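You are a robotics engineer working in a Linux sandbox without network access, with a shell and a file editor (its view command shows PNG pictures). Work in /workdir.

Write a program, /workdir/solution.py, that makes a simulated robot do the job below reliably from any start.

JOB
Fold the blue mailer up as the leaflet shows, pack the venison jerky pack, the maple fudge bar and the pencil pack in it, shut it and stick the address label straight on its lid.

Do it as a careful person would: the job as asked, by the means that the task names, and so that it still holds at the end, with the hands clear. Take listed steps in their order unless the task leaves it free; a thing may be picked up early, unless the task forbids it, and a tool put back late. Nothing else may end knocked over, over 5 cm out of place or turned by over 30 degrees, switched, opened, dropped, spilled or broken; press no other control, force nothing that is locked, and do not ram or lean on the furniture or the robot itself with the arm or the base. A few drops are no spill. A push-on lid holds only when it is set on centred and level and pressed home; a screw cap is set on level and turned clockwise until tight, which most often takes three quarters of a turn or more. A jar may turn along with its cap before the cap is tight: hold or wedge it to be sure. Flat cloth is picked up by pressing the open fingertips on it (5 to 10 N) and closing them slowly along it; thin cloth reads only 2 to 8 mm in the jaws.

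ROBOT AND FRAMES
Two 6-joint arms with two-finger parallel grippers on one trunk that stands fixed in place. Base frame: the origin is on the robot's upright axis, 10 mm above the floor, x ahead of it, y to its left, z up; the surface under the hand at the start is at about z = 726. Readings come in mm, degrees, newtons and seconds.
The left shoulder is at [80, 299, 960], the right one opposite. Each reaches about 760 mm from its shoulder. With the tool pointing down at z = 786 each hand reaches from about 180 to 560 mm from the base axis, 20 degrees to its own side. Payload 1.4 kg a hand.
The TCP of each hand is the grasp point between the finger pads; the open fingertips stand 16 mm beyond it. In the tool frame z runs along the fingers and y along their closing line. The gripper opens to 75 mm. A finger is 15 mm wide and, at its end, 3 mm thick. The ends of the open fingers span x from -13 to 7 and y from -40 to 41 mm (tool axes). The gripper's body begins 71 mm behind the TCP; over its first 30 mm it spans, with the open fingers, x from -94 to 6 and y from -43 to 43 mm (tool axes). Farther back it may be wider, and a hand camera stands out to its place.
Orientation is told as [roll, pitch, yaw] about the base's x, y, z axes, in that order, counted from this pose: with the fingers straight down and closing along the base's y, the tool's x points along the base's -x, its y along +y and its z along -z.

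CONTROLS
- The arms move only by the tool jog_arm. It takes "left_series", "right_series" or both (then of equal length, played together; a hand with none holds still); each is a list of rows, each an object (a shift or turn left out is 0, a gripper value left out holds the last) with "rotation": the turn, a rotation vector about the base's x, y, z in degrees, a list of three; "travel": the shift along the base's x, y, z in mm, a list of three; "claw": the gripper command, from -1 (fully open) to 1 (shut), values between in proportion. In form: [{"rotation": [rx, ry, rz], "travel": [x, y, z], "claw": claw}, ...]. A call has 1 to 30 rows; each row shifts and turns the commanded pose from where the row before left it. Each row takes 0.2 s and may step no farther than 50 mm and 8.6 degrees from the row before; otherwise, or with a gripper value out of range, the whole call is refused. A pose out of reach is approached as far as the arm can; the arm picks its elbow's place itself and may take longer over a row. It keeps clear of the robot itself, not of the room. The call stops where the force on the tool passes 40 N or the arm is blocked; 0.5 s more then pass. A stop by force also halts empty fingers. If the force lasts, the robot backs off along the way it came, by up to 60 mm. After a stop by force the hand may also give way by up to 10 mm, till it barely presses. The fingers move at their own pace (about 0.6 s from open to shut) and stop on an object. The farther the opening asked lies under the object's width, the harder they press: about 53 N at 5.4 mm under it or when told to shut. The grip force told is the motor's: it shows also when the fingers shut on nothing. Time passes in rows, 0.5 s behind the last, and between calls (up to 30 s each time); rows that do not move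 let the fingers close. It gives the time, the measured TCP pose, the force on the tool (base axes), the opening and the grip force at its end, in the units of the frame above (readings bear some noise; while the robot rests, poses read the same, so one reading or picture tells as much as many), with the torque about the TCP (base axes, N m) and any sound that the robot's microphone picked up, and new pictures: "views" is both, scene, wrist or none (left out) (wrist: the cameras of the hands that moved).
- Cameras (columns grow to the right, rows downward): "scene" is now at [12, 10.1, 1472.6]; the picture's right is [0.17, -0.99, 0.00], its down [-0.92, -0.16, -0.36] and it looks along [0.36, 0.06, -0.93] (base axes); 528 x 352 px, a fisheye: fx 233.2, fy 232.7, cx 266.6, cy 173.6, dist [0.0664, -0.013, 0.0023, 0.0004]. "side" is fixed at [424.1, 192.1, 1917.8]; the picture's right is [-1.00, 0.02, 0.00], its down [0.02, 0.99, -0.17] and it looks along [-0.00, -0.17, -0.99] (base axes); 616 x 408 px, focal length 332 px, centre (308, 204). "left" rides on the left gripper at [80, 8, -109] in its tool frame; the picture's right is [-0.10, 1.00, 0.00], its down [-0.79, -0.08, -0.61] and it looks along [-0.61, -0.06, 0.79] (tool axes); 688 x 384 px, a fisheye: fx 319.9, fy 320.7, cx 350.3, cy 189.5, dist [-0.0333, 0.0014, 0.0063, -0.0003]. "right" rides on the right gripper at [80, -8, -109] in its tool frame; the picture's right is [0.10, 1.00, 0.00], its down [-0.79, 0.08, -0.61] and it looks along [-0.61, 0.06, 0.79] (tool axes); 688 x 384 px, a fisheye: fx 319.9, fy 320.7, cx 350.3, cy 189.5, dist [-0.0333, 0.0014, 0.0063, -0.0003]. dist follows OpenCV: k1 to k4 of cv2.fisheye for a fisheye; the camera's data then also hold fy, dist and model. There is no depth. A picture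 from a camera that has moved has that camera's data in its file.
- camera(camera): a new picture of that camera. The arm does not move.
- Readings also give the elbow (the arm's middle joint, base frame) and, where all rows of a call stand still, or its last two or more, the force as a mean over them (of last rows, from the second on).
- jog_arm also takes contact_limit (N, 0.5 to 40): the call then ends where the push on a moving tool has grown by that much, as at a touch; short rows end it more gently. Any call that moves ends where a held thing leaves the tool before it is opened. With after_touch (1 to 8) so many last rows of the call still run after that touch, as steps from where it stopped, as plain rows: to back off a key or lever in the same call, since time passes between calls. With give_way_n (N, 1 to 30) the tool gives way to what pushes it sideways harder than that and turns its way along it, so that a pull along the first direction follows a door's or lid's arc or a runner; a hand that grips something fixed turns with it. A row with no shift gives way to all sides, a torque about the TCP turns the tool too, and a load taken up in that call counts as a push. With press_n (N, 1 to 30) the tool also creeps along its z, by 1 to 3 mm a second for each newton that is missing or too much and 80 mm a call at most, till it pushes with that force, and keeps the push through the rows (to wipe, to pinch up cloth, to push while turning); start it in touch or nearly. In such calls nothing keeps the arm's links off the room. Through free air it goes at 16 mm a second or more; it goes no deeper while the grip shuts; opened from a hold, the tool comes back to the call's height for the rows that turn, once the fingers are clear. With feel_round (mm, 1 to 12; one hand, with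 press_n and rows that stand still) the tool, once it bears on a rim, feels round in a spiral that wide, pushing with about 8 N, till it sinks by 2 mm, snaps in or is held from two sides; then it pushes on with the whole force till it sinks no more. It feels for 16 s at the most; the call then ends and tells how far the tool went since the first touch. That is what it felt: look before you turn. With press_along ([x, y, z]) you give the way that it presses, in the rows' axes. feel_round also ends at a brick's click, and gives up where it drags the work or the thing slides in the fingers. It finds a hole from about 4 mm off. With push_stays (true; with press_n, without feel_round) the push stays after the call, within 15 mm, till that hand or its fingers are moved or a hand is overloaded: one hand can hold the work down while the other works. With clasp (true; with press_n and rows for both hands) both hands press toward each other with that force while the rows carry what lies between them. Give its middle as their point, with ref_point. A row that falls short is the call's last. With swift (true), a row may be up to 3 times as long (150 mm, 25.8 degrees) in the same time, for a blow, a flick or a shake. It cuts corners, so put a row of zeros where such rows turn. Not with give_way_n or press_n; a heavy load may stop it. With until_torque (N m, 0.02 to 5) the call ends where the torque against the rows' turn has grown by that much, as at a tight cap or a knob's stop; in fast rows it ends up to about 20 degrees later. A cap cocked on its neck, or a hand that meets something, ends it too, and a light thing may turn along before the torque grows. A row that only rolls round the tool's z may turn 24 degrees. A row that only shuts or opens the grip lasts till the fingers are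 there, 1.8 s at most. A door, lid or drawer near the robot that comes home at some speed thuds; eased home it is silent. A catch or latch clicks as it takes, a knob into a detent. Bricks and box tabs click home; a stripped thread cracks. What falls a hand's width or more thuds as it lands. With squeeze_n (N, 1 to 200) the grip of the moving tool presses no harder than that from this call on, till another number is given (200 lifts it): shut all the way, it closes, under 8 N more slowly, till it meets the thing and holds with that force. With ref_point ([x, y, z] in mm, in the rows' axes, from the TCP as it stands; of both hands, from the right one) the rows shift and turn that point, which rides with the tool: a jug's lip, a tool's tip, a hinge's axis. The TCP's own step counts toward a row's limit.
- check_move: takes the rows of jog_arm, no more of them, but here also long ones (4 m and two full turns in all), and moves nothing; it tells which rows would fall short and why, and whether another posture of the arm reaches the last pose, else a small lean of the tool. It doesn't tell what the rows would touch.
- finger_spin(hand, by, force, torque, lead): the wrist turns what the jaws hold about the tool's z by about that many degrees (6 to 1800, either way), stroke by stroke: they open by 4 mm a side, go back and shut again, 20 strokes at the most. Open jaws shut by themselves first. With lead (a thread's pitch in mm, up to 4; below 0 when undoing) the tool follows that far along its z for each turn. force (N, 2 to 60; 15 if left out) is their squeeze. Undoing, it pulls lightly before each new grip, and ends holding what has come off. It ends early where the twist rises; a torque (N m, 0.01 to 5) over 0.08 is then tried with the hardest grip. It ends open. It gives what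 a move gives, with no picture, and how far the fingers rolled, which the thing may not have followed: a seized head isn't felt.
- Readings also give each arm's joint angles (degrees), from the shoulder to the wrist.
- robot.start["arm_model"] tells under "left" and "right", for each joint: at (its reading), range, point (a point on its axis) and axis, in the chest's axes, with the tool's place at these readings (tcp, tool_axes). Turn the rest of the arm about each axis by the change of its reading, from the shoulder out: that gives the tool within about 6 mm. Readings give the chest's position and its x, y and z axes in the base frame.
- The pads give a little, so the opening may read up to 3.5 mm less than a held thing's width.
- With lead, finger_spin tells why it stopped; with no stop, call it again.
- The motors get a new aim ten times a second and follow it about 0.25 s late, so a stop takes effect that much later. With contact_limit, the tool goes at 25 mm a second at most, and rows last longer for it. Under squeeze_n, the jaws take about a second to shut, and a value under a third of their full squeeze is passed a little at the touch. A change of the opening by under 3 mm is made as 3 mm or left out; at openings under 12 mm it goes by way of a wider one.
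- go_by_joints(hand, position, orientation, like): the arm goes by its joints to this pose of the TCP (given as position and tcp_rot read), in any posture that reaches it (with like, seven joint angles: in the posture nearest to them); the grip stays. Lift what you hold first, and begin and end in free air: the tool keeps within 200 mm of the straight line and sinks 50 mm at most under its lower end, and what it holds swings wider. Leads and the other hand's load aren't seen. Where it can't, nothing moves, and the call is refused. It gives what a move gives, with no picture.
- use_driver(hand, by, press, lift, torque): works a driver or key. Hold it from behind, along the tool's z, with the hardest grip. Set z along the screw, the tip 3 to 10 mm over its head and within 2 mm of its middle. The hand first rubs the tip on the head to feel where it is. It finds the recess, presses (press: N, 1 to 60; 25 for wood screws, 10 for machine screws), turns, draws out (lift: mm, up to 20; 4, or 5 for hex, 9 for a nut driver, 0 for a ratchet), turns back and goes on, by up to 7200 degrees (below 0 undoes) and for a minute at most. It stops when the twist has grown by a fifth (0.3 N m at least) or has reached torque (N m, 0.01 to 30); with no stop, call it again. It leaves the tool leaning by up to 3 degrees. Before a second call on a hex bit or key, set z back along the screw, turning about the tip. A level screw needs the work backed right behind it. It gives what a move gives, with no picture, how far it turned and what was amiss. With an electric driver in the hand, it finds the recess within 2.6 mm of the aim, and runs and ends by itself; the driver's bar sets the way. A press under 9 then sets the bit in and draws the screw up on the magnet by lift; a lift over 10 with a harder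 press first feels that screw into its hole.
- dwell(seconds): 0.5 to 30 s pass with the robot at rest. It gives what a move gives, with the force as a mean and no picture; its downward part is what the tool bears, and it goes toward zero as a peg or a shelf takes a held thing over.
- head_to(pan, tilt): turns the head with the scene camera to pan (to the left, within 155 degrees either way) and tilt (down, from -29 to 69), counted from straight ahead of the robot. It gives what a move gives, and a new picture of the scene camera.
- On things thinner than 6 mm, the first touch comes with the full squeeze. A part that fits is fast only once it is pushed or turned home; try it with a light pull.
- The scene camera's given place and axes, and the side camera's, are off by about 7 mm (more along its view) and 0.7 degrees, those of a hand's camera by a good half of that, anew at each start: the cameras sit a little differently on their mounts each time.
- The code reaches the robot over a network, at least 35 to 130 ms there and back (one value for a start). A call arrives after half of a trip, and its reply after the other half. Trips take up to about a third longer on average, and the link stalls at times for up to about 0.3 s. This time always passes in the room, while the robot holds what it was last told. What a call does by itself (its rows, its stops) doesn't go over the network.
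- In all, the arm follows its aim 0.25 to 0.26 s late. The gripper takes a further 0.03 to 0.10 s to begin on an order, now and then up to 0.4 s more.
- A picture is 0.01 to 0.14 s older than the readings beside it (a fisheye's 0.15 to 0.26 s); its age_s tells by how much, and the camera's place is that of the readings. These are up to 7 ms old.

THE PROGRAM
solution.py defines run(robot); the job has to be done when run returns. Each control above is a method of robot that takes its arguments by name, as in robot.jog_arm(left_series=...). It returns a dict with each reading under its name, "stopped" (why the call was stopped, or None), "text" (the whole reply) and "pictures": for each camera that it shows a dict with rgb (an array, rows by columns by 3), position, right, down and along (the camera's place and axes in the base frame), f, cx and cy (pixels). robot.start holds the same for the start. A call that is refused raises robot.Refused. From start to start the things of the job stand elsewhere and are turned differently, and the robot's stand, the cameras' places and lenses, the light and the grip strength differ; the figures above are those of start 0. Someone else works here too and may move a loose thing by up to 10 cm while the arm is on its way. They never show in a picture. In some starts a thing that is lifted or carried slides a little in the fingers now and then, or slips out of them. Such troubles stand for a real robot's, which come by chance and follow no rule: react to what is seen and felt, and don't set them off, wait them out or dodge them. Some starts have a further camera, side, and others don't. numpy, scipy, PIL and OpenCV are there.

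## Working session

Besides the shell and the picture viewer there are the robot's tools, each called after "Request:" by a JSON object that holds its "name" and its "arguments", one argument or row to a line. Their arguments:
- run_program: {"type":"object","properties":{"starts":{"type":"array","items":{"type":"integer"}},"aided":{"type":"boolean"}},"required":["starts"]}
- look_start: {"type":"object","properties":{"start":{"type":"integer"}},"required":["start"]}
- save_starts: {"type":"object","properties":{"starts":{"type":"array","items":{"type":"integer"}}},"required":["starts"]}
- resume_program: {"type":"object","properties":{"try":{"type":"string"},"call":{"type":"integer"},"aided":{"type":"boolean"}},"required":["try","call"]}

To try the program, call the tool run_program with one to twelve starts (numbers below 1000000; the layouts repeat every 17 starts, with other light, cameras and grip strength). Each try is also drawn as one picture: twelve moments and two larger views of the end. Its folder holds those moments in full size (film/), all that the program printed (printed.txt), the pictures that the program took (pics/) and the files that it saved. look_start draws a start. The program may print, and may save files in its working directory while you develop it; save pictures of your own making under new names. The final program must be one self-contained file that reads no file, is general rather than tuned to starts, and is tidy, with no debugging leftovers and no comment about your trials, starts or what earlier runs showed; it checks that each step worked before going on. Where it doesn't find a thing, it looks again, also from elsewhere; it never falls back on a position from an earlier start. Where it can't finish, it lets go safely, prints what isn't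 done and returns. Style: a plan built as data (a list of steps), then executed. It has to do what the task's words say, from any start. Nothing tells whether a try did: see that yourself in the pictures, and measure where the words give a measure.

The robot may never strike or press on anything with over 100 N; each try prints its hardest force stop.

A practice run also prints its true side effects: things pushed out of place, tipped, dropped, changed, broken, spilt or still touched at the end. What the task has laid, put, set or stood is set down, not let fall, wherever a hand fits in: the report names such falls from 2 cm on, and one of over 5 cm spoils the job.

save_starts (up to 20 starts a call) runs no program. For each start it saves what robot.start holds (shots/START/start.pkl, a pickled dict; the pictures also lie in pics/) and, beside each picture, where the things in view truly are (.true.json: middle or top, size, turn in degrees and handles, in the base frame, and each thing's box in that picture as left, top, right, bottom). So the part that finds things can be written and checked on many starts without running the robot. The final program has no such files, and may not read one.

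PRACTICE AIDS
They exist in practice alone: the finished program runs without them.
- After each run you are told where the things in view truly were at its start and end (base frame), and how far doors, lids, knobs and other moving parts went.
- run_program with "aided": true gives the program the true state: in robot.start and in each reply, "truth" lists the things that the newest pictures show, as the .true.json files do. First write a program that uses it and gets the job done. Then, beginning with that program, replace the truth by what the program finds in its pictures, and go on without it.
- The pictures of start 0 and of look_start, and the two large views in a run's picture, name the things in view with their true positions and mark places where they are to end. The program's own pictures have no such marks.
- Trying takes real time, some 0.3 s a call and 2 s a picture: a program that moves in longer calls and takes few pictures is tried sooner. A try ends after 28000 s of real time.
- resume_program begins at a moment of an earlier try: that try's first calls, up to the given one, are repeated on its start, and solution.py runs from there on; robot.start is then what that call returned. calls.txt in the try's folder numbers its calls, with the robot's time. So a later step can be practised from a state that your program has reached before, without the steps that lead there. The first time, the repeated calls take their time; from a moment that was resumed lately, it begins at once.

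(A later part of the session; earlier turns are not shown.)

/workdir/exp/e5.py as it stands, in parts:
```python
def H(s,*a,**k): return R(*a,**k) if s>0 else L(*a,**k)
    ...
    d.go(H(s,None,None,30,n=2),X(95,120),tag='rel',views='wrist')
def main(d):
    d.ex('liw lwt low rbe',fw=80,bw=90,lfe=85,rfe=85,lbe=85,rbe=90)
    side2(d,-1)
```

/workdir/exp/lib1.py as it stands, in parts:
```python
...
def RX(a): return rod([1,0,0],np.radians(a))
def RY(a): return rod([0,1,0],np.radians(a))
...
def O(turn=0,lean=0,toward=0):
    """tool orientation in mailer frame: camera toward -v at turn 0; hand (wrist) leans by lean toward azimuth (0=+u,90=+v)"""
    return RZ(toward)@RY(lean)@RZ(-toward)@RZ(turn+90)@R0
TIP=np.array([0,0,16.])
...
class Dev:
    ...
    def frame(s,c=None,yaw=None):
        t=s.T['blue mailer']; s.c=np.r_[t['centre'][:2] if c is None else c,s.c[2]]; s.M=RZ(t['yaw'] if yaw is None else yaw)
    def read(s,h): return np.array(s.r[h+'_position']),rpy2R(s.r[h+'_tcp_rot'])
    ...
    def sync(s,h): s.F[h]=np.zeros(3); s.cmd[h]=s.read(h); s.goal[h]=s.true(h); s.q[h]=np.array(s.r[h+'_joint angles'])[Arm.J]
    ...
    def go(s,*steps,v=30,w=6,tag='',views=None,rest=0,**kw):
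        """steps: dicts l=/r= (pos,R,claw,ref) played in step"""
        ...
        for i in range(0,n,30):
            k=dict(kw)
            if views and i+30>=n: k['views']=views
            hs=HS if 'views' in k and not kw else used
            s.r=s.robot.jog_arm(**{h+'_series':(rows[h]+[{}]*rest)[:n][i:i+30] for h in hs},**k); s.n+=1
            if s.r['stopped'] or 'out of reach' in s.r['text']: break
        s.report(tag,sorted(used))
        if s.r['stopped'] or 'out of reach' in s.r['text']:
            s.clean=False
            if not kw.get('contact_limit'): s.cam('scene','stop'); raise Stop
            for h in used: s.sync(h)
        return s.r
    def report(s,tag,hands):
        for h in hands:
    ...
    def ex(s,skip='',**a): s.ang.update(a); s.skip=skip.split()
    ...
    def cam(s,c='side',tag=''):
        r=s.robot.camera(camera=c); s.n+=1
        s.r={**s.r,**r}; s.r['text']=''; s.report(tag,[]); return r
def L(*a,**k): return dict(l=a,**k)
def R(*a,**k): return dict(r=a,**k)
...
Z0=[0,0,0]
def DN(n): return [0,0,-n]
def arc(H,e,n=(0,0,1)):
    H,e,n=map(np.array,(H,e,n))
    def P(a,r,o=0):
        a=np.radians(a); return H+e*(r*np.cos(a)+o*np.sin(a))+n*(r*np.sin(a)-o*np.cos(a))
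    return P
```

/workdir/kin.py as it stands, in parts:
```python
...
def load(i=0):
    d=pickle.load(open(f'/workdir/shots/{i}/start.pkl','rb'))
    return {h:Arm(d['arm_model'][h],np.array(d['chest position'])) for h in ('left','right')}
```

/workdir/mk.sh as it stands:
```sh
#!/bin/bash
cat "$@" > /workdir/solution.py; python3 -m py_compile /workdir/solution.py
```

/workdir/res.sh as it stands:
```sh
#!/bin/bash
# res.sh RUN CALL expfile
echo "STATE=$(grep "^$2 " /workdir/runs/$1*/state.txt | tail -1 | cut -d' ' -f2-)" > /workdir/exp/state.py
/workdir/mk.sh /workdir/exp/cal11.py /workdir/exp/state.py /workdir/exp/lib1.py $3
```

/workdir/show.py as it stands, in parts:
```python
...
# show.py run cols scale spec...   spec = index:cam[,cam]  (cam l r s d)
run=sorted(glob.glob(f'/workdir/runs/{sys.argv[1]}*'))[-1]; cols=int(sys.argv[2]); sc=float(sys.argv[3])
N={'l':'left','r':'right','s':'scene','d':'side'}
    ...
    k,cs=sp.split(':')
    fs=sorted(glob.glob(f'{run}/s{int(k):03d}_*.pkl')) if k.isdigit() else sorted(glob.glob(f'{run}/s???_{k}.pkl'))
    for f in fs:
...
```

View /workdir/v/a.png

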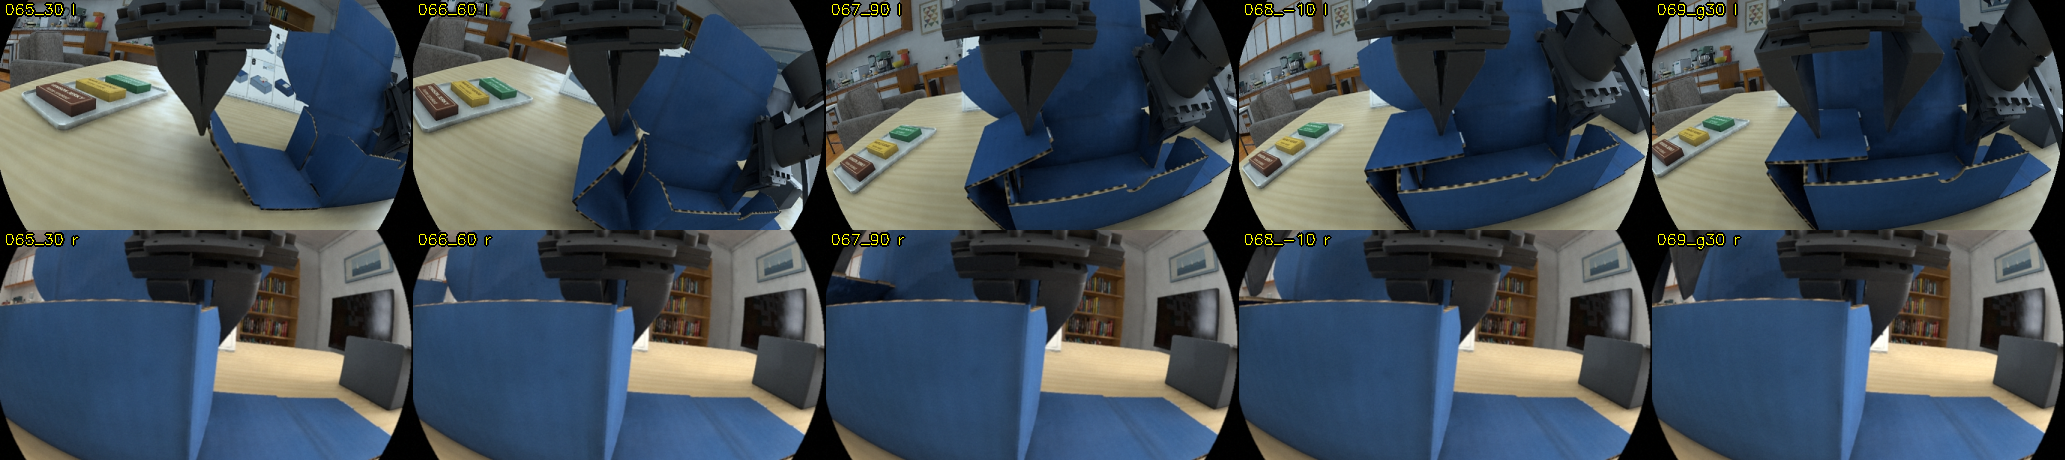

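View /workdir/runs/028_start11/film.png

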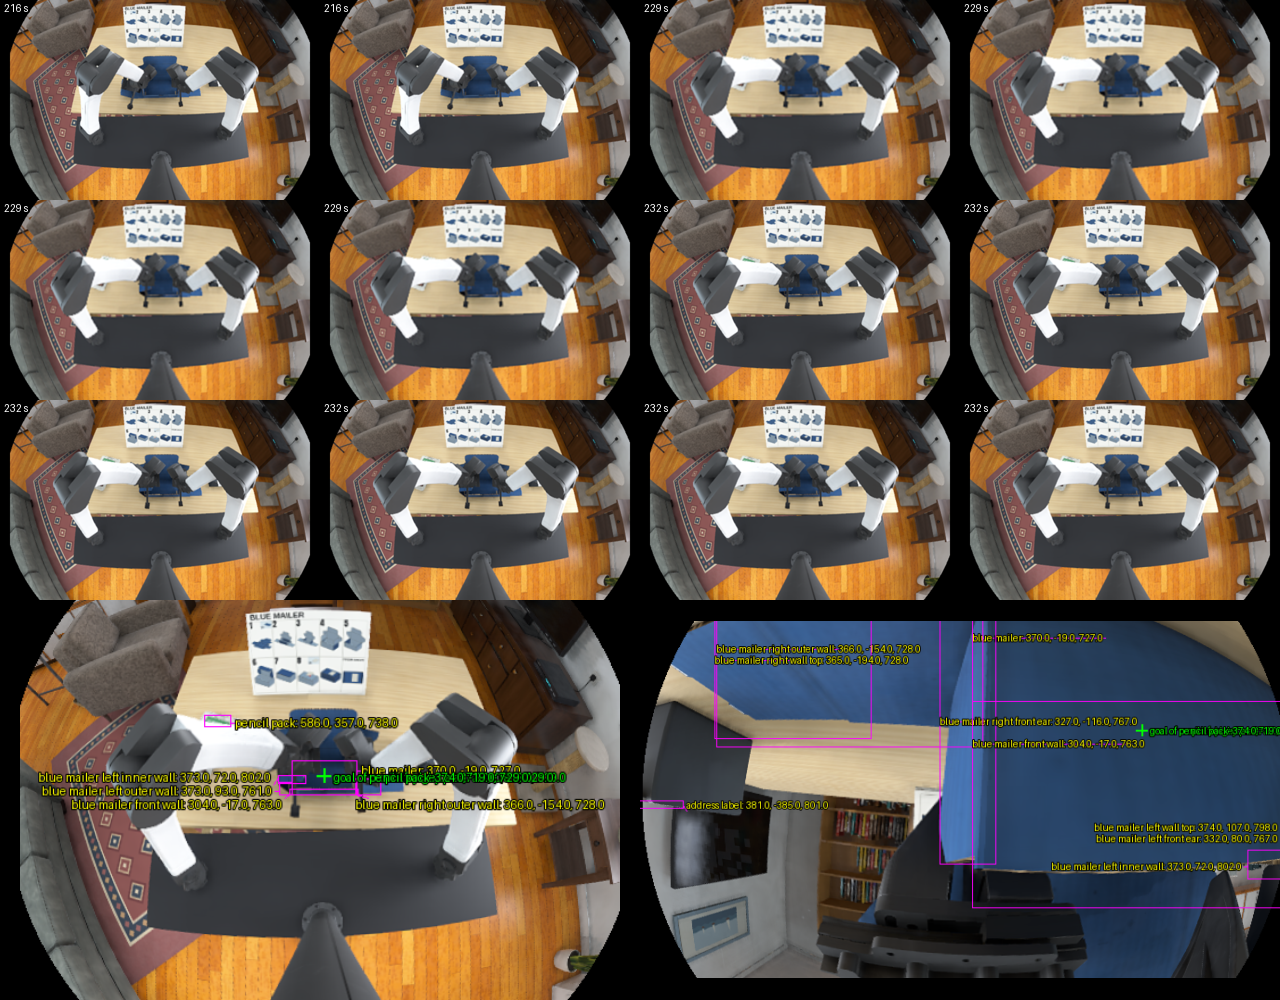

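```bash
cd /workdir && python3 - <<'E'
s=open('exp/e5.py').read()
i=s.index('def main')
s=s[:i]+'''def side3(d,s):
    V=-18; Q=lambda l:RY(s*l)@RX(30)@O()
    def X(u,z,*a,**k): return H(s,[s*u,V,z],*a,**k)
    d.go(X(100,118),X(160,125),X(185,100,Q(30)),tag='back',views='wrist')
    d.frame()
    def G(pi,po):
        pi=np.array(pi,float);po=np.array(po,float); e=po-pi; w=min(np.hypot(*e),75); e/=np.hypot(*e); m=pi+e*w/2
        return X(m[0],m[1],Q(np.degrees(np.arctan2(-e[1],e[0]))),w)
    d.go(G((175,88),(240,50)),G((150,88),(215,50)),G((120,100),(185,62)),G((90,104),(155,66)),G((65,98),(130,60)),G((50,86),(115,48)),v=15,tag='a',views='wrist')
    d.go(G((48,70),(100,42)),H(s,n=2),v=10,tag='b',views='wrist')
    d.go(G((54,52),(99,36)),H(s,n=2),v=10,tag='c',views='wrist')
    d.go(G((68,35),(99,30)),H(s,n=2),v=10,tag='d',views='wrist')
    d.go(G((82,26),(99,26)),H(s,n=2),v=10,tag='e',views='wrist')
    d.go(G((92,22),(98,22)),H(s,n=4),v=10,tag='f',views='wrist')
    d.go(H(s,None,None,30,n=2),X(95,120),tag='rel',views='wrist')
def main(d):
    d.ex('liw lwt low rbe',fw=80,bw=90,lfe=90,rfe=85,lbe=85,rbe=90)
    side3(d,-1)
'''
open('exp/e5.py','w').write(s)
E
./res.sh 028 68 exp/e5.py && python3 dry.py 11
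```

```text
69 back r rfe 5 [6, -1, -34]
70 a r rfe 5 [6, -1, -34]
71 b r rfe 5 [6, -1, -34]
72 c r rfe 5 [6, -1, -34]
73 d l lfe 4 [6, 15, -14]; r rfe 5 [6, -1, -34]
74 e l lfe 1 [6, 8, -14]; r rfe 5 [6, -1, -34]
75 f l lfe 1 [-24, 3, -19]; r rfe 5 [6, -1, -34]
76 rel r rfe 5 [6, -1, -34]
```

Request:
{"name": "resume_program", "arguments": {
  "try": "028_start11",
  "call": 68,
  "aided": true
}}

```text
start 11: the program ran to its end; ended at 241 s after 6 calls; force stops 0; side effects: camp box right back ear is still touched; camp box left side is still touched; camp box left inner is still touched; picture: runs/029_start11/film.png
truly, at the start (base frame, mm): blue mailer middle [352.0, -4.0, 727.0], turned -89.0 degrees; venison jerky pack middle [437.0, 415.0, 738.0], turned -109.0 degrees; blue mailer inside top [356.0, -4.0, 729.0], turned -89.0 degrees; maple fudge bar middle [512.0, 386.0, 738.0], turned -111.0 degrees; pencil pack middle [586.0, 357.0, 738.0], turned -113.0 degrees; address label middle [381.0, -385.0, 801.0], turned -88.0 degrees; blue mailer front wall middle [256.0, -6.0, 727.0], turned to 0.0 degrees (shut 90.0, open 0.0); blue mailer right front ear middle [260.0, -127.0, 727.0], turned to -0.0 degrees (shut 90.0, open 0.0); blue mailer left front ear middle [255.0, 116.0, 727.0], turned to -0.0 degrees (shut 90.0, open 0.0); blue mailer right outer wall middle [354.0, -139.0, 727.0], turned to -0.0 degrees (shut 90.0, open 0.0); blue mailer left outer wall middle [349.0, 131.0, 727.0], turned to -0.0 degrees (shut 90.0, open 0.0); blue mailer right wall top middle [355.0, -179.0, 727.0], turned to 0.0 degrees (shut 90.0, open 0.0); blue mailer back wall middle [447.0, -2.0, 727.0], turned to -0.0 degrees (shut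 90.0, open 0.0); blue mailer right back ear middle [448.0, -123.0, 727.0], turned to 0.0 degrees (shut 90.0, open 0.0); blue mailer left wall top middle [348.0, 171.0, 727.0], turned to 0.0 degrees (shut 90.0, open 0.0); blue mailer right inner wall middle [356.0, -218.0, 727.0], turned to 0.0 degrees (shut 90.0, open 0.0)
truly, at the end (base frame, mm): blue mailer middle [369.0, -21.0, 727.0], turned -90.0 degrees; venison jerky pack middle [437.0, 415.0, 738.0], turned -109.0 degrees; blue mailer inside top [373.0, -21.0, 729.0], turned -90.0 degrees; maple fudge bar middle [512.0, 386.0, 738.0], turned -111.0 degrees; pencil pack middle [586.0, 357.0, 738.0], turned -113.0 degrees; address label middle [381.0, -385.0, 801.0], turned -88.0 degrees; blue mailer right back ear middle [400.0, -115.0, 762.0], turned to 92.6 degrees (shut 90.0, open 0.0); blue mailer left inner wall middle [369.0, 56.0, 775.0], turned to 123.9 degrees (shut 90.0, open 0.0); blue mailer left outer wall middle [369.0, 77.0, 764.0], turned to 90.1 degrees (shut 90.0, open 0.0); blue mailer left front ear middle [329.0, 74.0, 767.0], turned to 89.7 degrees (shut 90.0, open 0.0); blue mailer left wall top middle [369.0, 75.0, 804.0], turned to 25.8 degrees (shut 90.0, open 0.0); blue mailer right front ear middle [327.0, -119.0, 767.0], turned to 82.6 degrees (shut 90.0, open 0.0); blue mailer right outer wall middle [368.0, -156.0, 728.0], turned to 0.0 degrees (shut 90.0, open 0.0); blue mailer right wall top middle [367.0, -196.0, 728.0], turned to 0.0 degrees (shut 90.0, open 0.0); blue mailer right lid wing middle [425.0, -136.0, 858.0], turned to 0.1 degrees (shut 90.0, open 0.0); blue mailer front wall middle [302.0, -21.0, 762.0], turned to 77.5 degrees (shut 90.0, open 0.0)
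truly, parts that move: blue mailer front wall turns from 90 (shut) to 0 (open) degrees: 0 at the start, 0 to 78.4 on the way, 77.5 at the end; blue mailer right front ear turns from 90 (shut) to 0 (open) degrees: -0 at the start, -0 to 82.6 on the way, 82.6 at the end; blue mailer left front ear turns from 90 (shut) to 0 (open) degrees: -0 at the start, -0 to 89.7 on the way, 89.7 at the end; blue mailer right outer wall turns from 90 (shut) to 0 (open) degrees: -0 at the start, -0 to -0 on the way, 0 at the end; blue mailer left outer wall turns from 90 (shut) to 0 (open) degrees: -0 at the start, -0 to 90.1 on the way, 90.1 at the end; blue mailer right wall top turns from 90 (shut) to 0 (open) degrees: 0 at the start, 0 to 0 on the way, 0 at the end; blue mailer back wall turns from 90 (shut) to 0 (open) degrees: -0 at the start, -0 to 92.3 on the way, 92.2 at the end; blue mailer right back ear turns from 90 (shut) to 0 (open) degrees: 0 at the start, 0 to 92.6 on the way, 92.6 at the end
```

```bash
cd /workdir && cat runs/029*/log.txt; python3 show.py 029 4 0.7 69:l 70:l 71:l 72:l 73:l 74:l 75:l 76:l
```

```text
69 t233 back l at [-186.9  -18.3   99.5] err [-1.9 -0.3 -0.5] F [-0.1  1.   1.1] g 0.0
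     liw=46 lwt=1 bw=92 low=34 llw=-2
70 t237 a l at [-84.  -16.1  67.5] err [-1.7  1.9  0.4] F [-2.4 -1.6  2.3] g 75.0
     lwt=8 liw=87 lfe=88 low=83 llw=-3
71 t238 b l at [-77.3 -14.   57. ] err [-3.3  4.   1. ] F [-5.6 -1.7  5.4] g 59.1
     liw=103 lfe=88 low=85 fw=77
72 t240 c l at [-78.6 -13.5  46.3] err [-2.1  4.5  2.3] F [-5.  -2.7  5.9] g 46.8
     liw=120 lfe=89 low=88
73 t241 d l at [-85.1 -11.1  39.5] err [-1.6  6.9  7. ] F [-1.  -1.5  1.2] g 30.3
    !! ['stopped in row 3 (left hand): the held thing left the tool; the commanded pose is now the measured one']
     blue m[369.0, -21.0, 727.0] y-90.0 t0 liw=124 low=90 lfe=90 lwt=26
    !! ['']
```

View /workdir/v/a.png

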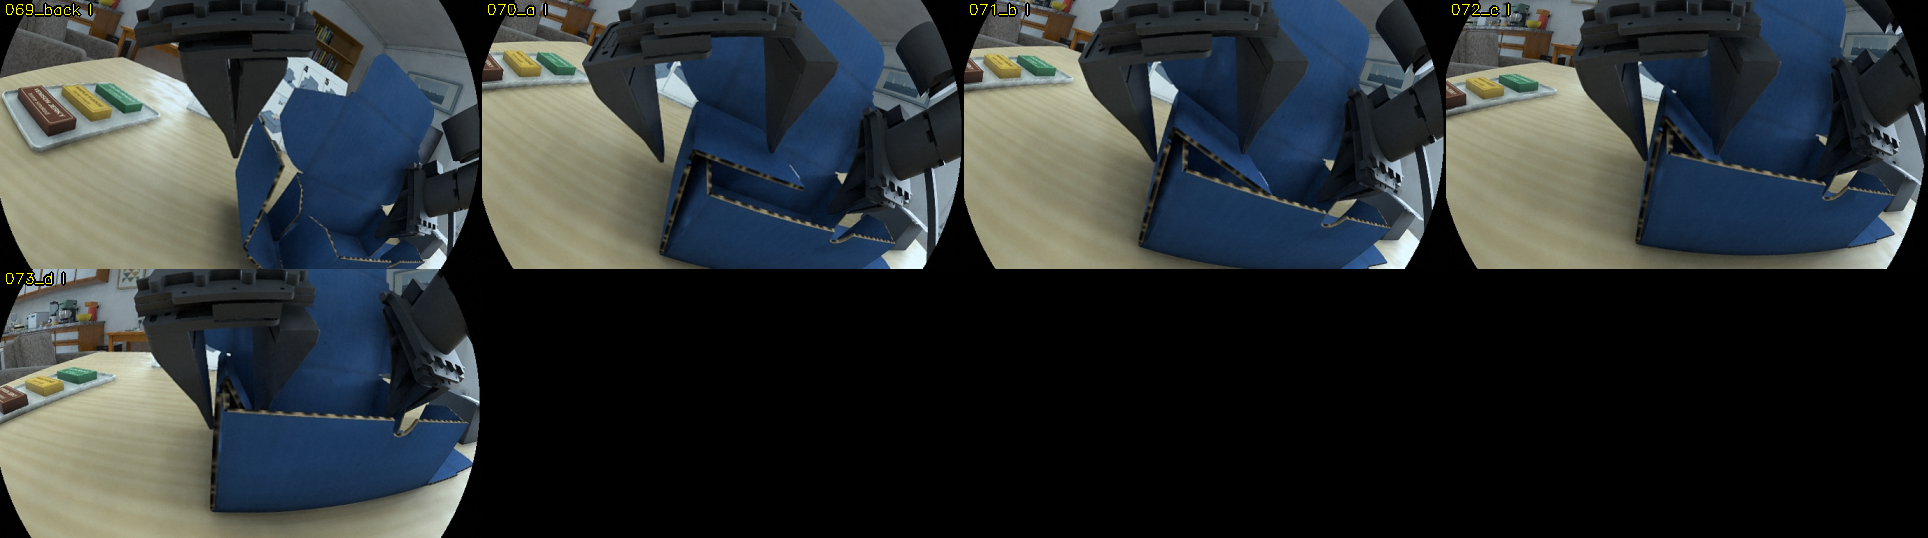

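```bash
cd /workdir && python3 - <<'E'
s=open('exp/lib1.py').read()
s=s.replace("""            s.clean=False
""","""            s.clean=False
            if 'held thing left' in s.r['text']:
                for h in used: s.sync(h)
                return s.go(*steps[-2:],v=v,w=w,tag=tag,views=views,rest=rest,**kw)
""")
open('exp/lib1.py','w').write(s)
s=open('exp/e5.py').read()
s=s.replace("def side3(d,s):","def side3(d,s,k=0):").replace("    d.go(X(100,118)","    if not k: d.go(X(100,118)").replace("tag='back',views='wrist')\n    d.frame()","tag='back',views='wrist'); d.frame()")
for x in ('(175,88)','(48,70)','(54,52)'): s=s.replace('    d.go(G('+x,'    if not k: d.go(G('+x)
s=s.replace("side3(d,-1)","""side3(d,-1,1)
    d.go(L([-200,-18,130]),R(None,None,None,None,Z0),R(None,None,14,n=3),R([95,25,100],O(0,-40,90)),R([220,10,120],O(0,-30,90)),tag='leave',views='both')""")
open('exp/e5.py','w').write(s)
E
./res.sh 029 72 exp/e5.py && python3 dry.py 11
```

```text
73 d l lfe 4 [6, 15, -14]; r rfe 3 [6, -14, -34]
74 e l lfe 1 [6, 8, -14]; r rfe 3 [6, -14, -34]
75 f l lfe 1 [-24, 3, -19]; r rfe 3 [6, -14, -34]
76 rel r rfe 3 [6, -14, -34]
77 leave r rfe 3 [6, -14, -34]
```

Request:
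{"name": "resume_program", "arguments": {
  "try": "029_start11",
  "call": 72,
  "aided": true
}}

```text
start 11: the program ran to its end; ended at 252 s after 5 calls; force stops 0; side effects: none; picture: runs/030_start11/film.png
truly, at the start (base frame, mm): blue mailer middle [352.0, -4.0, 727.0], turned -89.0 degrees; venison jerky pack middle [437.0, 415.0, 738.0], turned -109.0 degrees; blue mailer inside top [356.0, -4.0, 729.0], turned -89.0 degrees; maple fudge bar middle [512.0, 386.0, 738.0], turned -111.0 degrees; pencil pack middle [586.0, 357.0, 738.0], turned -113.0 degrees; address label middle [381.0, -385.0, 801.0], turned -88.0 degrees; blue mailer front wall middle [256.0, -6.0, 727.0], turned to 0.0 degrees (shut 90.0, open 0.0); blue mailer right front ear middle [260.0, -127.0, 727.0], turned to -0.0 degrees (shut 90.0, open 0.0); blue mailer left front ear middle [255.0, 116.0, 727.0], turned to -0.0 degrees (shut 90.0, open 0.0); blue mailer right outer wall middle [354.0, -139.0, 727.0], turned to -0.0 degrees (shut 90.0, open 0.0); blue mailer left outer wall middle [349.0, 131.0, 727.0], turned to -0.0 degrees (shut 90.0, open 0.0); blue mailer right wall top middle [355.0, -179.0, 727.0], turned to 0.0 degrees (shut 90.0, open 0.0); blue mailer back wall middle [447.0, -2.0, 727.0], turned to -0.0 degrees (shut 90.0, open 0.0); blue mailer right back ear middle [448.0, -123.0, 727.0], turned to 0.0 degrees (shut 90.0, open 0.0); blue mailer left wall top middle [348.0, 171.0, 727.0], turned to 0.0 degrees (shut 90.0, open 0.0); blue mailer right inner wall middle [356.0, -218.0, 727.0], turned to 0.0 degrees (shut 90.0, open 0.0)
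truly, at the end (base frame, mm): blue mailer middle [364.0, -16.0, 727.0], turned -90.0 degrees; venison jerky pack middle [437.0, 415.0, 738.0], turned -109.0 degrees; blue mailer inside top [368.0, -16.0, 729.0], turned -90.0 degrees; maple fudge bar middle [512.0, 386.0, 738.0], turned -111.0 degrees; pencil pack middle [586.0, 357.0, 738.0], turned -113.0 degrees; address label middle [381.0, -385.0, 801.0], turned -88.0 degrees; blue mailer left wall top middle [363.0, 130.0, 786.0], turned to 26.0 degrees (shut 90.0, open 0.0); blue mailer left inner wall middle [363.0, 101.0, 809.0], turned to 71.4 degrees (shut 90.0, open 0.0); blue mailer right inner wall middle [365.0, -230.0, 727.0], turned to -0.0 degrees (shut 90.0, open 0.0); blue mailer left outer wall middle [363.0, 106.0, 755.0], turned to 50.0 degrees (shut 90.0, open 0.0); blue mailer right wall top middle [365.0, -191.0, 727.0], turned to 0.0 degrees (shut 90.0, open 0.0); blue mailer left front ear middle [323.0, 82.0, 767.0], turned to 82.9 degrees (shut 90.0, open 0.0); blue mailer right outer wall middle [365.0, -151.0, 727.0], turned to 0.0 degrees (shut 90.0, open 0.0); blue mailer left back ear middle [430.0, 81.0, 770.0], turned to 86.2 degrees (shut 90.0, open 0.0); blue mailer right front ear middle [324.0, -114.0, 767.0], turned to 82.5 degrees (shut 90.0, open 0.0); blue mailer right back ear middle [431.0, -113.0, 770.0], turned to 84.2 degrees (shut 90.0, open 0.0)
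truly, parts that move: blue mailer front wall turns from 90 (shut) to 0 (open) degrees: 0 at the start, 0 to 78.4 on the way, 77.4 at the end; blue mailer right front ear turns from 90 (shut) to 0 (open) degrees: -0 at the start, -0 to 82.6 on the way, 82.5 at the end; blue mailer left front ear turns from 90 (shut) to 0 (open) degrees: -0 at the start, -0 to 90 on the way, 82.9 at the end; blue mailer right outer wall turns from 90 (shut) to 0 (open) degrees: -0 at the start, -0 to -0 on the way, 0 at the end; blue mailer left outer wall turns from 90 (shut) to 0 (open) degrees: -0 at the start, -0 to 90.4 on the way, 50 at the end; blue mailer right wall top turns from 90 (shut) to 0 (open) degrees: 0 at the start, 0 to 0 on the way, 0 at the end; blue mailer back wall turns from 90 (shut) to 0 (open) degrees: -0 at the start, -0 to 92.3 on the way, 91.2 at the end; blue mailer right back ear turns from 90 (shut) to 0 (open) degrees: 0 at the start, 0 to 92.2 on the way, 84.2 at the end
```

```bash
cd /workdir && cat runs/030*/log.txt; python3 show.py 030 3 0.8 e:l f:l rel:l leave:lrs
```

```text
73 t241 d l at [-84.7 -12.8  37.8] err [-1.2  5.2  5.3] F [-5.7 -4.4 17.3] g 30.0
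     liw=124 low=90 lfe=90 lwt=26
74 t243 e l at [-91.4 -10.2  31.5] err [-0.9  7.8  5.5] F [-3.9 -5.8 16.2] g 18.9
     lwt=43 bw=91
75 t245 f l at [-96.4 -10.2  29.1] err [-1.4  7.8  7.1] F [-2.5 -4.8 19. ] g 9.3
     lwt=55
76 t248 rel l at [-95.4 -18.5 119.2] err [-0.4 -0.5 -0.8] F [ 2.6  1.6 -0.4] g 30.6
     blue m[367.0, -19.0, 727.0] y-90.0 t0 liw=72 llw=-2 lwt=26 lfe=83
77 t252 leave l at [-201.6  -17.6  127.4] err [-1.6  0.4 -2.6] F [ 0.2  1.2 -1.3] g 30.6
77 t252 leave r at [219.3  12.  118.9] err [-0.7  2.  -1.1] F [-0.2  0.7  0.7] g 14.1
     blue m[364.0, -16.0, 727.0] y-90.0 t0 low=50 lbe=86 rbe=84
```

View /workdir/v/a.png

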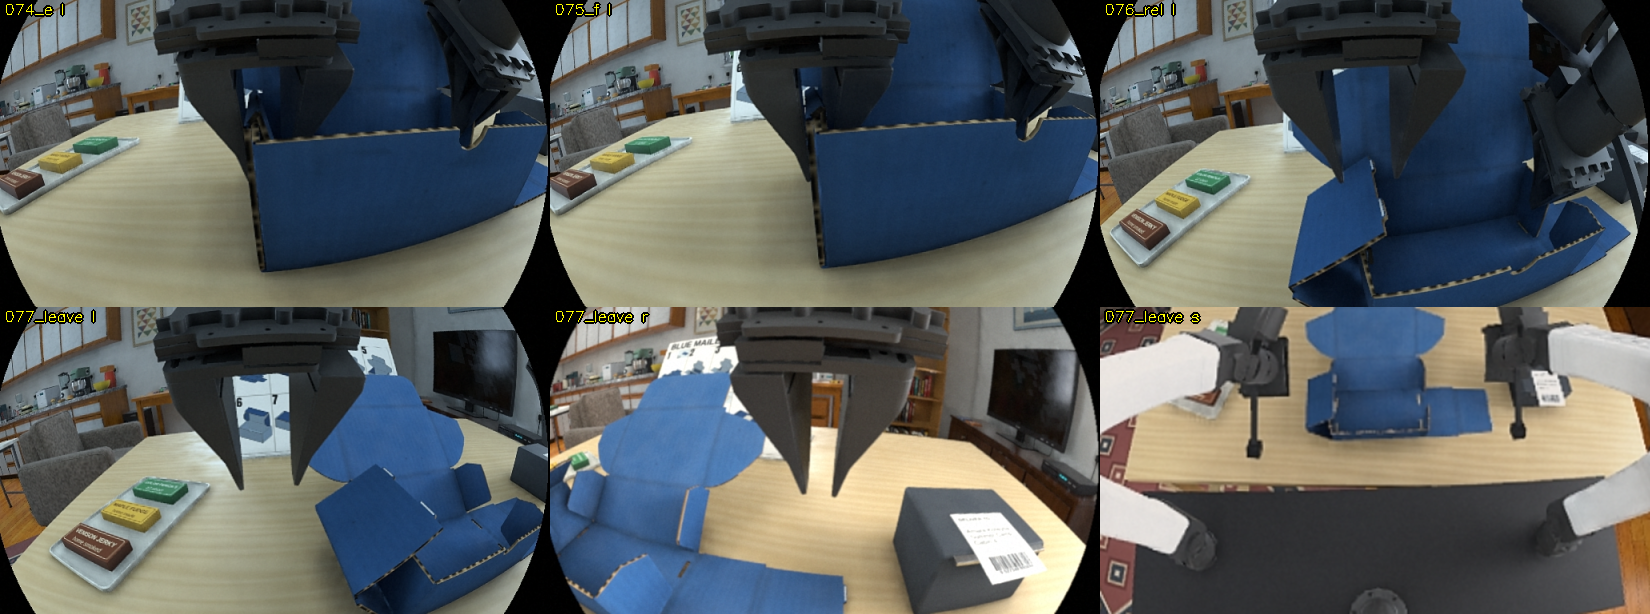

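```bash
cd /workdir && python3 - <<'E'
s=open('exp/e5.py').read()
i=s.index('def main')
s=s[:i]+'''def main(d):
    d.ex('liw lwt low rbe',fw=80,bw=90,lfe=90,rfe=85,lbe=85,rbe=90)
    s=-1; V=-12; Q=lambda l:RY(s*l)@RX(30)@O()
    def X(u,z,*a,**k): return H(s,[s*u,V,z],*a,**k)
    d.go(L(n=20),tag='w1',views='wrist')
    d.go(X(92,30,Q(0),16),L(n=20),tag='w2',views='wrist')
    d.go(L(n=25),tag='w3',views='wrist')
    d.go(X(92,20),L(n=5),v=4,tag='dn',views='wrist')
    d.go(X(95,18,None,0),L(n=10),v=4,tag='sq',views='wrist')
    d.go(X(92,18,None,16),L(n=5),X(92,10),L(n=5),v=4,tag='dn2',views='wrist')
    d.go(X(95,10,None,0),L(n=10),v=4,tag='sq2',views='wrist')
    d.go(H(s,None,None,30,n=2),X(95,120),tag='rel',views='wrist')
'''
open('exp/e5.py','w').write(s)
E
./res.sh 030 75 exp/e5.py && python3 dry.py 11
```

```text
76 w1 l lfe 3 [-24, 4, -19]; r rfe 3 [6, -14, -34]
77 w2 l lfe 3 [-12, 8, -14]; r rfe 3 [6, -14, -34]
78 w3 l lfe 3 [-12, 8, -14]; r rfe 3 [6, -14, -34]
79 dn l lfe 3 [-12, 8, -14]; r rfe 3 [6, -14, -34]; l lbe 6 [-37, 8, -14]
80 sq l lfe 0 [-12, 0, -14]; l lbe 5 [-37, 7, -14]; r rfe 3 [6, -14, -34]
81 dn2 l lfe 3 [-18, 8, -19]; l lbe 0 [-37, 8, -14]; r rfe 3 [6, -14, -34]
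82 sq2 l lfe 0 [-12, 0, -14]; l lbe 2 [-37, 7, -14]; r rfe 3 [6, -14, -34]
83 rel l lbe 9 [-37, 15, -14]; r rfe 3 [6, -14, -34]
```

Request:
{"name": "resume_program", "arguments": {
  "try": "030_start11",
  "call": 75,
  "aided": true
}}

```text
start 11: the program ran to its end; ended at 273 s after 8 calls; force stops 0; side effects: camp box right back ear is still touched; picture: runs/031_start11/film.png
truly, at the start (base frame, mm): blue mailer middle [352.0, -4.0, 727.0], turned -89.0 degrees; venison jerky pack middle [437.0, 415.0, 738.0], turned -109.0 degrees; blue mailer inside top [356.0, -4.0, 729.0], turned -89.0 degrees; maple fudge bar middle [512.0, 386.0, 738.0], turned -111.0 degrees; pencil pack middle [586.0, 357.0, 738.0], turned -113.0 degrees; address label middle [381.0, -385.0, 801.0], turned -88.0 degrees; blue mailer front wall middle [256.0, -6.0, 727.0], turned to 0.0 degrees (shut 90.0, open 0.0); blue mailer right front ear middle [260.0, -127.0, 727.0], turned to -0.0 degrees (shut 90.0, open 0.0); blue mailer left front ear middle [255.0, 116.0, 727.0], turned to -0.0 degrees (shut 90.0, open 0.0); blue mailer right outer wall middle [354.0, -139.0, 727.0], turned to -0.0 degrees (shut 90.0, open 0.0); blue mailer left outer wall middle [349.0, 131.0, 727.0], turned to -0.0 degrees (shut 90.0, open 0.0); blue mailer right wall top middle [355.0, -179.0, 727.0], turned to 0.0 degrees (shut 90.0, open 0.0); blue mailer back wall middle [447.0, -2.0, 727.0], turned to -0.0 degrees (shut 90.0, open 0.0); blue mailer right back ear middle [448.0, -123.0, 727.0], turned to 0.0 degrees (shut 90.0, open 0.0); blue mailer left wall top middle [348.0, 171.0, 727.0], turned to 0.0 degrees (shut 90.0, open 0.0); blue mailer right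 inner wall middle [356.0, -218.0, 727.0], turned to 0.0 degrees (shut 90.0, open 0.0)
truly, at the end (base frame, mm): blue mailer middle [367.0, -20.0, 727.0], turned -90.0 degrees; venison jerky pack middle [437.0, 415.0, 738.0], turned -109.0 degrees; blue mailer inside top [371.0, -20.0, 729.0], turned -90.0 degrees; maple fudge bar middle [512.0, 386.0, 738.0], turned -111.0 degrees; pencil pack middle [586.0, 357.0, 738.0], turned -113.0 degrees; address label middle [381.0, -385.0, 801.0], turned -88.0 degrees; blue mailer right back ear middle [398.0, -114.0, 762.0], turned to 92.3 degrees (shut 90.0, open 0.0); blue mailer left inner wall middle [367.0, 91.0, 805.0], turned to 72.0 degrees (shut 90.0, open 0.0); blue mailer right front ear middle [327.0, -118.0, 767.0], turned to 82.6 degrees (shut 90.0, open 0.0); blue mailer right outer wall middle [366.0, -155.0, 727.0], turned to 0.1 degrees (shut 90.0, open 0.0); blue mailer left lid wing middle [425.0, 94.0, 857.0], turned to -1.5 degrees (shut 90.0, open 0.0); blue mailer left wall top middle [367.0, 124.0, 788.0], turned to 33.2 degrees (shut 90.0, open 0.0); blue mailer left front ear middle [327.0, 78.0, 767.0], turned to 83.0 degrees (shut 90.0, open 0.0); blue mailer right wall top middle [366.0, -195.0, 727.0], turned to 0.0 degrees (shut 90.0, open 0.0); blue mailer right lid wing middle [424.0, -135.0, 857.0], turned to 0.1 degrees (shut 90.0, open 0.0); blue mailer back wall middle [425.0, -20.0, 764.0], turned to 91.2 degrees (shut 90.0, open 0.0)
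truly, parts that move: blue mailer front wall turns from 90 (shut) to 0 (open) degrees: 0 at the start, 0 to 77.4 on the way, 77.4 at the end; blue mailer right front ear turns from 90 (shut) to 0 (open) degrees: -0 at the start, -0 to 82.6 on the way, 82.6 at the end; blue mailer left front ear turns from 90 (shut) to 0 (open) degrees: -0 at the start, -0 to 90 on the way, 83 at the end; blue mailer right outer wall turns from 90 (shut) to 0 (open) degrees: -0 at the start, -0 to 0.1 on the way, 0.1 at the end; blue mailer left outer wall turns from 90 (shut) to 0 (open) degrees: -0 at the start, -0 to 90.4 on the way, 90.3 at the end; blue mailer right wall top turns from 90 (shut) to 0 (open) degrees: 0 at the start, 0 to 0 on the way, 0 at the end; blue mailer back wall turns from 90 (shut) to 0 (open) degrees: -0 at the start, -0 to 91.2 on the way, 91.2 at the end; blue mailer right back ear turns from 90 (shut) to 0 (open) degrees: 0 at the start, 0 to 92.6 on the way, 92.3 at the end
```

```bash
cd /workdir && cat runs/031*/log.txt; python3 show.py 031 3 0.8 w3:l dn:l sq:l dn2:l sq2:l rel:l
```

```text
76 t250 w1 l at [-96.7 -10.2  28.7] err [-1.7  7.8  6.7] F [-2.2 -4.3 17.7] g 8.7
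     liw=122 lwt=58
77 t254 w2 l at [-93.1 -11.3  29.3] err [-1.1  0.7 -0.7] F [-3.2 -2.3 -0.7] g 16.2
     blue m[367.0, -21.0, 727.0] y-90.0 t0 liw=121 lwt=51
78 t260 w3 l at [-93.1 -11.3  29.3] err [-1.1  0.7 -0.7] F [-1.9 -2.5  0.7] g 16.2
79 t262 dn l at [-92.9 -10.2  21. ] err [-0.9  1.8  1. ] F [-0.7 -2.1  4.2] g 15.9
     lwt=52
80 t265 sq l at [-96.  -10.2  19.8] err [-1.   1.8  1.8] F [-0.3 -1.6  8.4] g 8.4
     liw=122 lwt=58
81 t268 dn2 l at [-92.3 -10.   13.6] err [-0.3  2.   3.6] F [-4.1 -4.5 16.7] g 16.5
     liw=119 lwt=55
82 t271 sq2 l at [-95.8  -9.8  13.5] err [-0.8  2.2  3.5] F [-0.9 -1.  16.4] g 8.4
     liw=120 lwt=60
83 t273 rel l at [-95.2 -11.9 117. ] err [-0.2  0.1 -3. ] F [ 0.2  0.5 -1.4] g 30.3
     blue m[367.0, -20.0, 727.0] y-90.0 t0 liw=72 llw=-2 lwt=33 lfe=83
```

```bash
cd /workdir && cat > zoom.py <<'E'
import sys,cv2,numpy as np,glob,pickle
# zoom.py run x0 y0 x1 y1 scale cols idx:cam...   (coords in 180deg-rotated wrist pic)
run=sorted(glob.glob(f'/workdir/runs/{sys.argv[1]}*'))[-1]; x0,y0,x1,y1,sc,cols=map(int,sys.argv[2:8])
N={'l':'left','r':'right','s':'scene','d':'side'}; ims=[]
for sp in sys.argv[8:]:
    k,c=sp.split(':'); f=sorted(glob.glob(f'{run}/s{int(k):03d}_*.pkl'))[0]
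    im=np.ascontiguousarray(pickle.load(open(f,'rb'))['pictures'][N[c]]['rgb'][:,:,::-1])
    if c in 'lr': im=cv2.rotate(im,1)
    im=cv2.resize(im[y0:y1,x0:x1],None,fx=sc,fy=sc,interpolation=cv2.INTER_CUBIC); im=np.uint8((im/255.)**0.65*255)
    cv2.putText(im,sp,(4,14),0,0.5,(0,255,255),1); ims.append(im)
while len(ims)%cols: ims.append(ims[0]*0)
cv2.imwrite('/workdir/v/a.png',np.vstack([np.hstack(ims[i:i+cols]) for i in range(0,len(ims),cols)]))
E
python3 zoom.py 031 200 30 400 230 2 4 76:l 78:l 81:l 82:l
```

```text
(no output)
```

View /workdir/v/a.png

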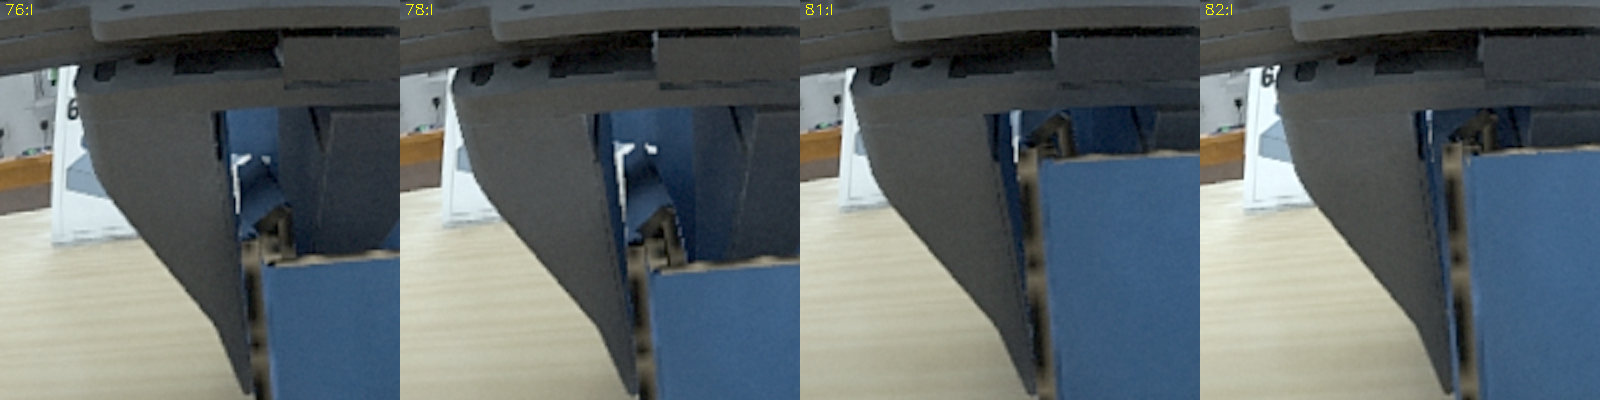

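```bash
cd /workdir && python3 - <<'E'
s=open('exp/e5.py').read()
i=s.index('def main')
s=s[:i]+'''def main(d):
    d.ex('liw lwt low rbe',fw=80,bw=90,lfe=90,rfe=85,lbe=85,rbe=90)
    s=-1; V=-12; Q=lambda l:RY(s*l)@RX(30)@O()
    def X(u,z,*a,**k): return H(s,[s*u,V,z],*a,**k)
    d.go(X(94,13,Q(0),13,None,DN(20)),L(n=10),tag='w1',views='wrist')
    d.go(X(94,12,Q(0),13,None,DN(26)),L(n=10),tag='w2',views='wrist')
    d.go(X(94,11,Q(0),13,None,DN(31)),L(n=15),tag='w3',views='wrist')
    d.go(X(95,11,None,0),L(n=10),v=4,tag='sq2',views='wrist')
    d.go(H(s,None,None,30,None,Z0,n=2),X(95,120),tag='rel',views='wrist')
'''
open('exp/e5.py','w').write(s)
E
./res.sh 031 81 exp/e5.py
```

```text
(no output)
```

Request:
{"name": "resume_program", "arguments": {
  "try": "031_start11",
  "call": 81,
  "aided": true
}}

```text
start 11: the program ran to its end; ended at 283 s after 5 calls; force stops 0; side effects: camp box right back ear is still touched; picture: runs/032_start11/film.png
truly, at the start (base frame, mm): blue mailer middle [352.0, -4.0, 727.0], turned -89.0 degrees; venison jerky pack middle [437.0, 415.0, 738.0], turned -109.0 degrees; blue mailer inside top [356.0, -4.0, 729.0], turned -89.0 degrees; maple fudge bar middle [512.0, 386.0, 738.0], turned -111.0 degrees; pencil pack middle [586.0, 357.0, 738.0], turned -113.0 degrees; address label middle [381.0, -385.0, 801.0], turned -88.0 degrees; blue mailer front wall middle [256.0, -6.0, 727.0], turned to 0.0 degrees (shut 90.0, open 0.0); blue mailer right front ear middle [260.0, -127.0, 727.0], turned to -0.0 degrees (shut 90.0, open 0.0); blue mailer left front ear middle [255.0, 116.0, 727.0], turned to -0.0 degrees (shut 90.0, open 0.0); blue mailer right outer wall middle [354.0, -139.0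, 727.0], turned to -0.0 degrees (shut 90.0, open 0.0); blue mailer left outer wall middle [349.0, 131.0, 727.0], turned to -0.0 degrees (shut 90.0, open 0.0); blue mailer right wall top middle [355.0, -179.0, 727.0], turned to 0.0 degrees (shut 90.0, open 0.0); blue mailer back wall middle [447.0, -2.0, 727.0], turned to -0.0 degrees (shut 90.0, open 0.0); blue mailer right back ear middle [448.0, -123.0, 727.0], turned to 0.0 degrees (shut 90.0, open 0.0); blue mailer left wall top middle [348.0, 171.0, 727.0], turned to 0.0 degrees (shut 90.0, open 0.0); blue mailer right inner wall middle [356.0, -218.0, 727.0], turned to 0.0 degrees (shut 90.0, open 0.0)
truly, at the end (base frame, mm): blue mailer middle [367.0, -21.0, 727.0], turned -90.0 degrees; venison jerky pack middle [437.0, 415.0, 738.0], turned -109.0 degrees; blue mailer inside top [371.0, -21.0, 729.0], turned -90.0 degrees; maple fudge bar middle [512.0, 386.0, 738.0], turned -111.0 degrees; pencil pack middle [586.0, 357.0, 738.0], turned -113.0 degrees; address label middle [381.0, -385.0, 801.0], turned -88.0 degrees; blue mailer right back ear middle [398.0, -115.0, 762.0], turned to 92.3 degrees (shut 90.0, open 0.0); blue mailer right front ear middle [327.0, -119.0, 767.0], turned to 82.6 degrees (shut 90.0, open 0.0); blue mailer left inner wall middle [367.0, 89.0, 802.0], turned to 71.8 degrees (shut 90.0, open 0.0); blue mailer right outer wall middle [366.0, -156.0, 727.0], turned to 0.0 degrees (shut 90.0, open 0.0); blue mailer left lid wing middle [426.0, 93.0, 857.0], turned to -1.5 degrees (shut 90.0, open 0.0); blue mailer left wall top middle [367.0, 123.0, 788.0], turned to 38.6 degrees (shut 90.0, open 0.0); blue mailer left front ear middle [327.0, 78.0, 767.0], turned to 83.0 degrees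 (shut 90.0, open 0.0); blue mailer right wall top middle [366.0, -195.0, 727.0], turned to 0.0 degrees (shut 90.0, open 0.0); blue mailer right lid wing middle [424.0, -135.0, 857.0], turned to 0.1 degrees (shut 90.0, open 0.0); blue mailer back wall middle [425.0, -21.0, 764.0], turned to 91.1 degrees (shut 90.0, open 0.0)
truly, parts that move: blue mailer front wall turns from 90 (shut) to 0 (open) degrees: 0 at the start, 0 to 77.4 on the way, 77.4 at the end; blue mailer right front ear turns from 90 (shut) to 0 (open) degrees: -0 at the start, -0 to 82.6 on the way, 82.6 at the end; blue mailer left front ear turns from 90 (shut) to 0 (open) degrees: -0 at the start, -0 to 90 on the way, 83 at the end; blue mailer right outer wall turns from 90 (shut) to 0 (open) degrees: -0 at the start, -0 to -0 on the way, 0 at the end; blue mailer left outer wall turns from 90 (shut) to 0 (open) degrees: -0 at the start, -0 to 90.4 on the way, 90 at the end; blue mailer right wall top turns from 90 (shut) to 0 (open) degrees: 0 at the start, 0 to 0 on the way, 0 at the end; blue mailer back wall turns from 90 (shut) to 0 (open) degrees: -0 at the start, -0 to 91.2 on the way, 91.1 at the end; blue mailer right back ear turns from 90 (shut) to 0 (open) degrees: 0 at the start, 0 to 92.5 on the way, 92.3 at the end
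```

```bash
cd /workdir && cat runs/032*/log.txt
```

```text
82 t272 w1 l at [-93.8  -8.6  15. ] err [0.2 3.4 2. ] F [ 1.3  2.6 24. ] g 11.4
     liw=118 lwt=60
83 t274 w2 l at [-93.5  -9.8  12.6] err [0.5 2.2 0.6] F [ 1.1  2.2 25.5] g 11.4
     liw=114 lwt=64
84 t278 w3 l at [-93.1  -9.2  11.9] err [0.9 2.8 0.9] F [ 3.2  4.4 31.1] g 11.4
     liw=110 lwt=68
85 t281 sq2 l at [-94.3  -9.1  11.6] err [0.7 2.9 0.6] F [ 2.1  1.4 33.2] g 8.4
     liw=111 lwt=69
86 t283 rel l at [-95.3 -10.8 119.3] err [-0.3  1.2 -0.7] F [ 2.5  1.2 -2.1] g 30.3
     liw=72 llw=-2 lwt=39 lfe=83
```

```bash
cd /workdir && python3 - <<'E'
s=open('exp/e5.py').read()
i=s.index('def main')
s=s[:i]+'''def side4(d,s):
    V=-18; Q=lambda l:RY(s*l)@RX(30)@O()
    def X(u,z,*a,**k): return H(s,[s*u,V,z],*a,**k)
    C=arc([s*98,V,1.5],[s,0,0])
    def G(pi,po):
        pi=np.array(pi,float);po=np.array(po,float); e=po-pi; w=min(np.hypot(*e),75); e/=np.hypot(*e); m=pi+e*w/2
        return X(m[0],m[1],Q(np.degrees(np.arctan2(-e[1],e[0]))),w)
    P=arc([95,59,1.5],[0,1,0]); p=P(132,46)
    d.go(X(275,30,Q(40),0,TIP),R(None,None,None,None,Z0),R(p+[0,0,45],RY(4)@O(0,-44,90),v=12),tag='lift',views='wrist')
    d.go(X(265,5),X(230,5),X(232,18),R(p,O(0,-44,90),v=12),R(None,None,None,None,DN(15)),v=15,tag='under',views='wrist')
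    d.frame()
    d.go(*[H(s,C(a,130)) for a in (10,20,30,40,50)],v=20,tag='50',views='wrist')
    d.go(*[H(s,C(a,128),Q(30)) for a in (60,70,80,90,97)],v=20,tag='90',views='wrist')
    d.go(G((80,127),(145,90)),H(s,n=2),G((65,117),(130,80)),G((52,104),(117,66)),G((44,86),(109,48)),v=15,tag='a',views='wrist')
    d.go(G((43,68),(100,42)),H(s,n=2),v=10,tag='b',views='wrist')
    d.go(G((51,48),(99,34)),H(s,n=2),v=10,tag='c',views='wrist')
    d.go(G((67,32),(99,28)),H(s,n=2),v=10,tag='d',views='wrist')
    d.go(G((82,26),(99,26)),H(s,n=2),v=10,tag='e',views='wrist')
    d.go(G((94,26),(96,26)),H(s,n=4),v=10,tag='f',views='wrist')
    d.go(H(s,None,None,30,n=2),X(95,120),tag='rel',views='wrist')
def main(d):
    d.ex('liw lwt low rbe rfe',fw=80,bw=90,lfe=90,rfe=85,lbe=85,rbe=90)
    d.frame()
    side4(d,-1)
'''
open('exp/e5.py','w').write(s)
E
./res.sh 024 58 exp/e5.py; python3 dry.py 11
```

```text
65 c l lfe 8 [6, 25, -14]
66 d l lfe 3 [6, 16, -14]
67 e l lfe 0 [6, 8, -14]
68 f l lfe 0 [-18, 1, -14]
```

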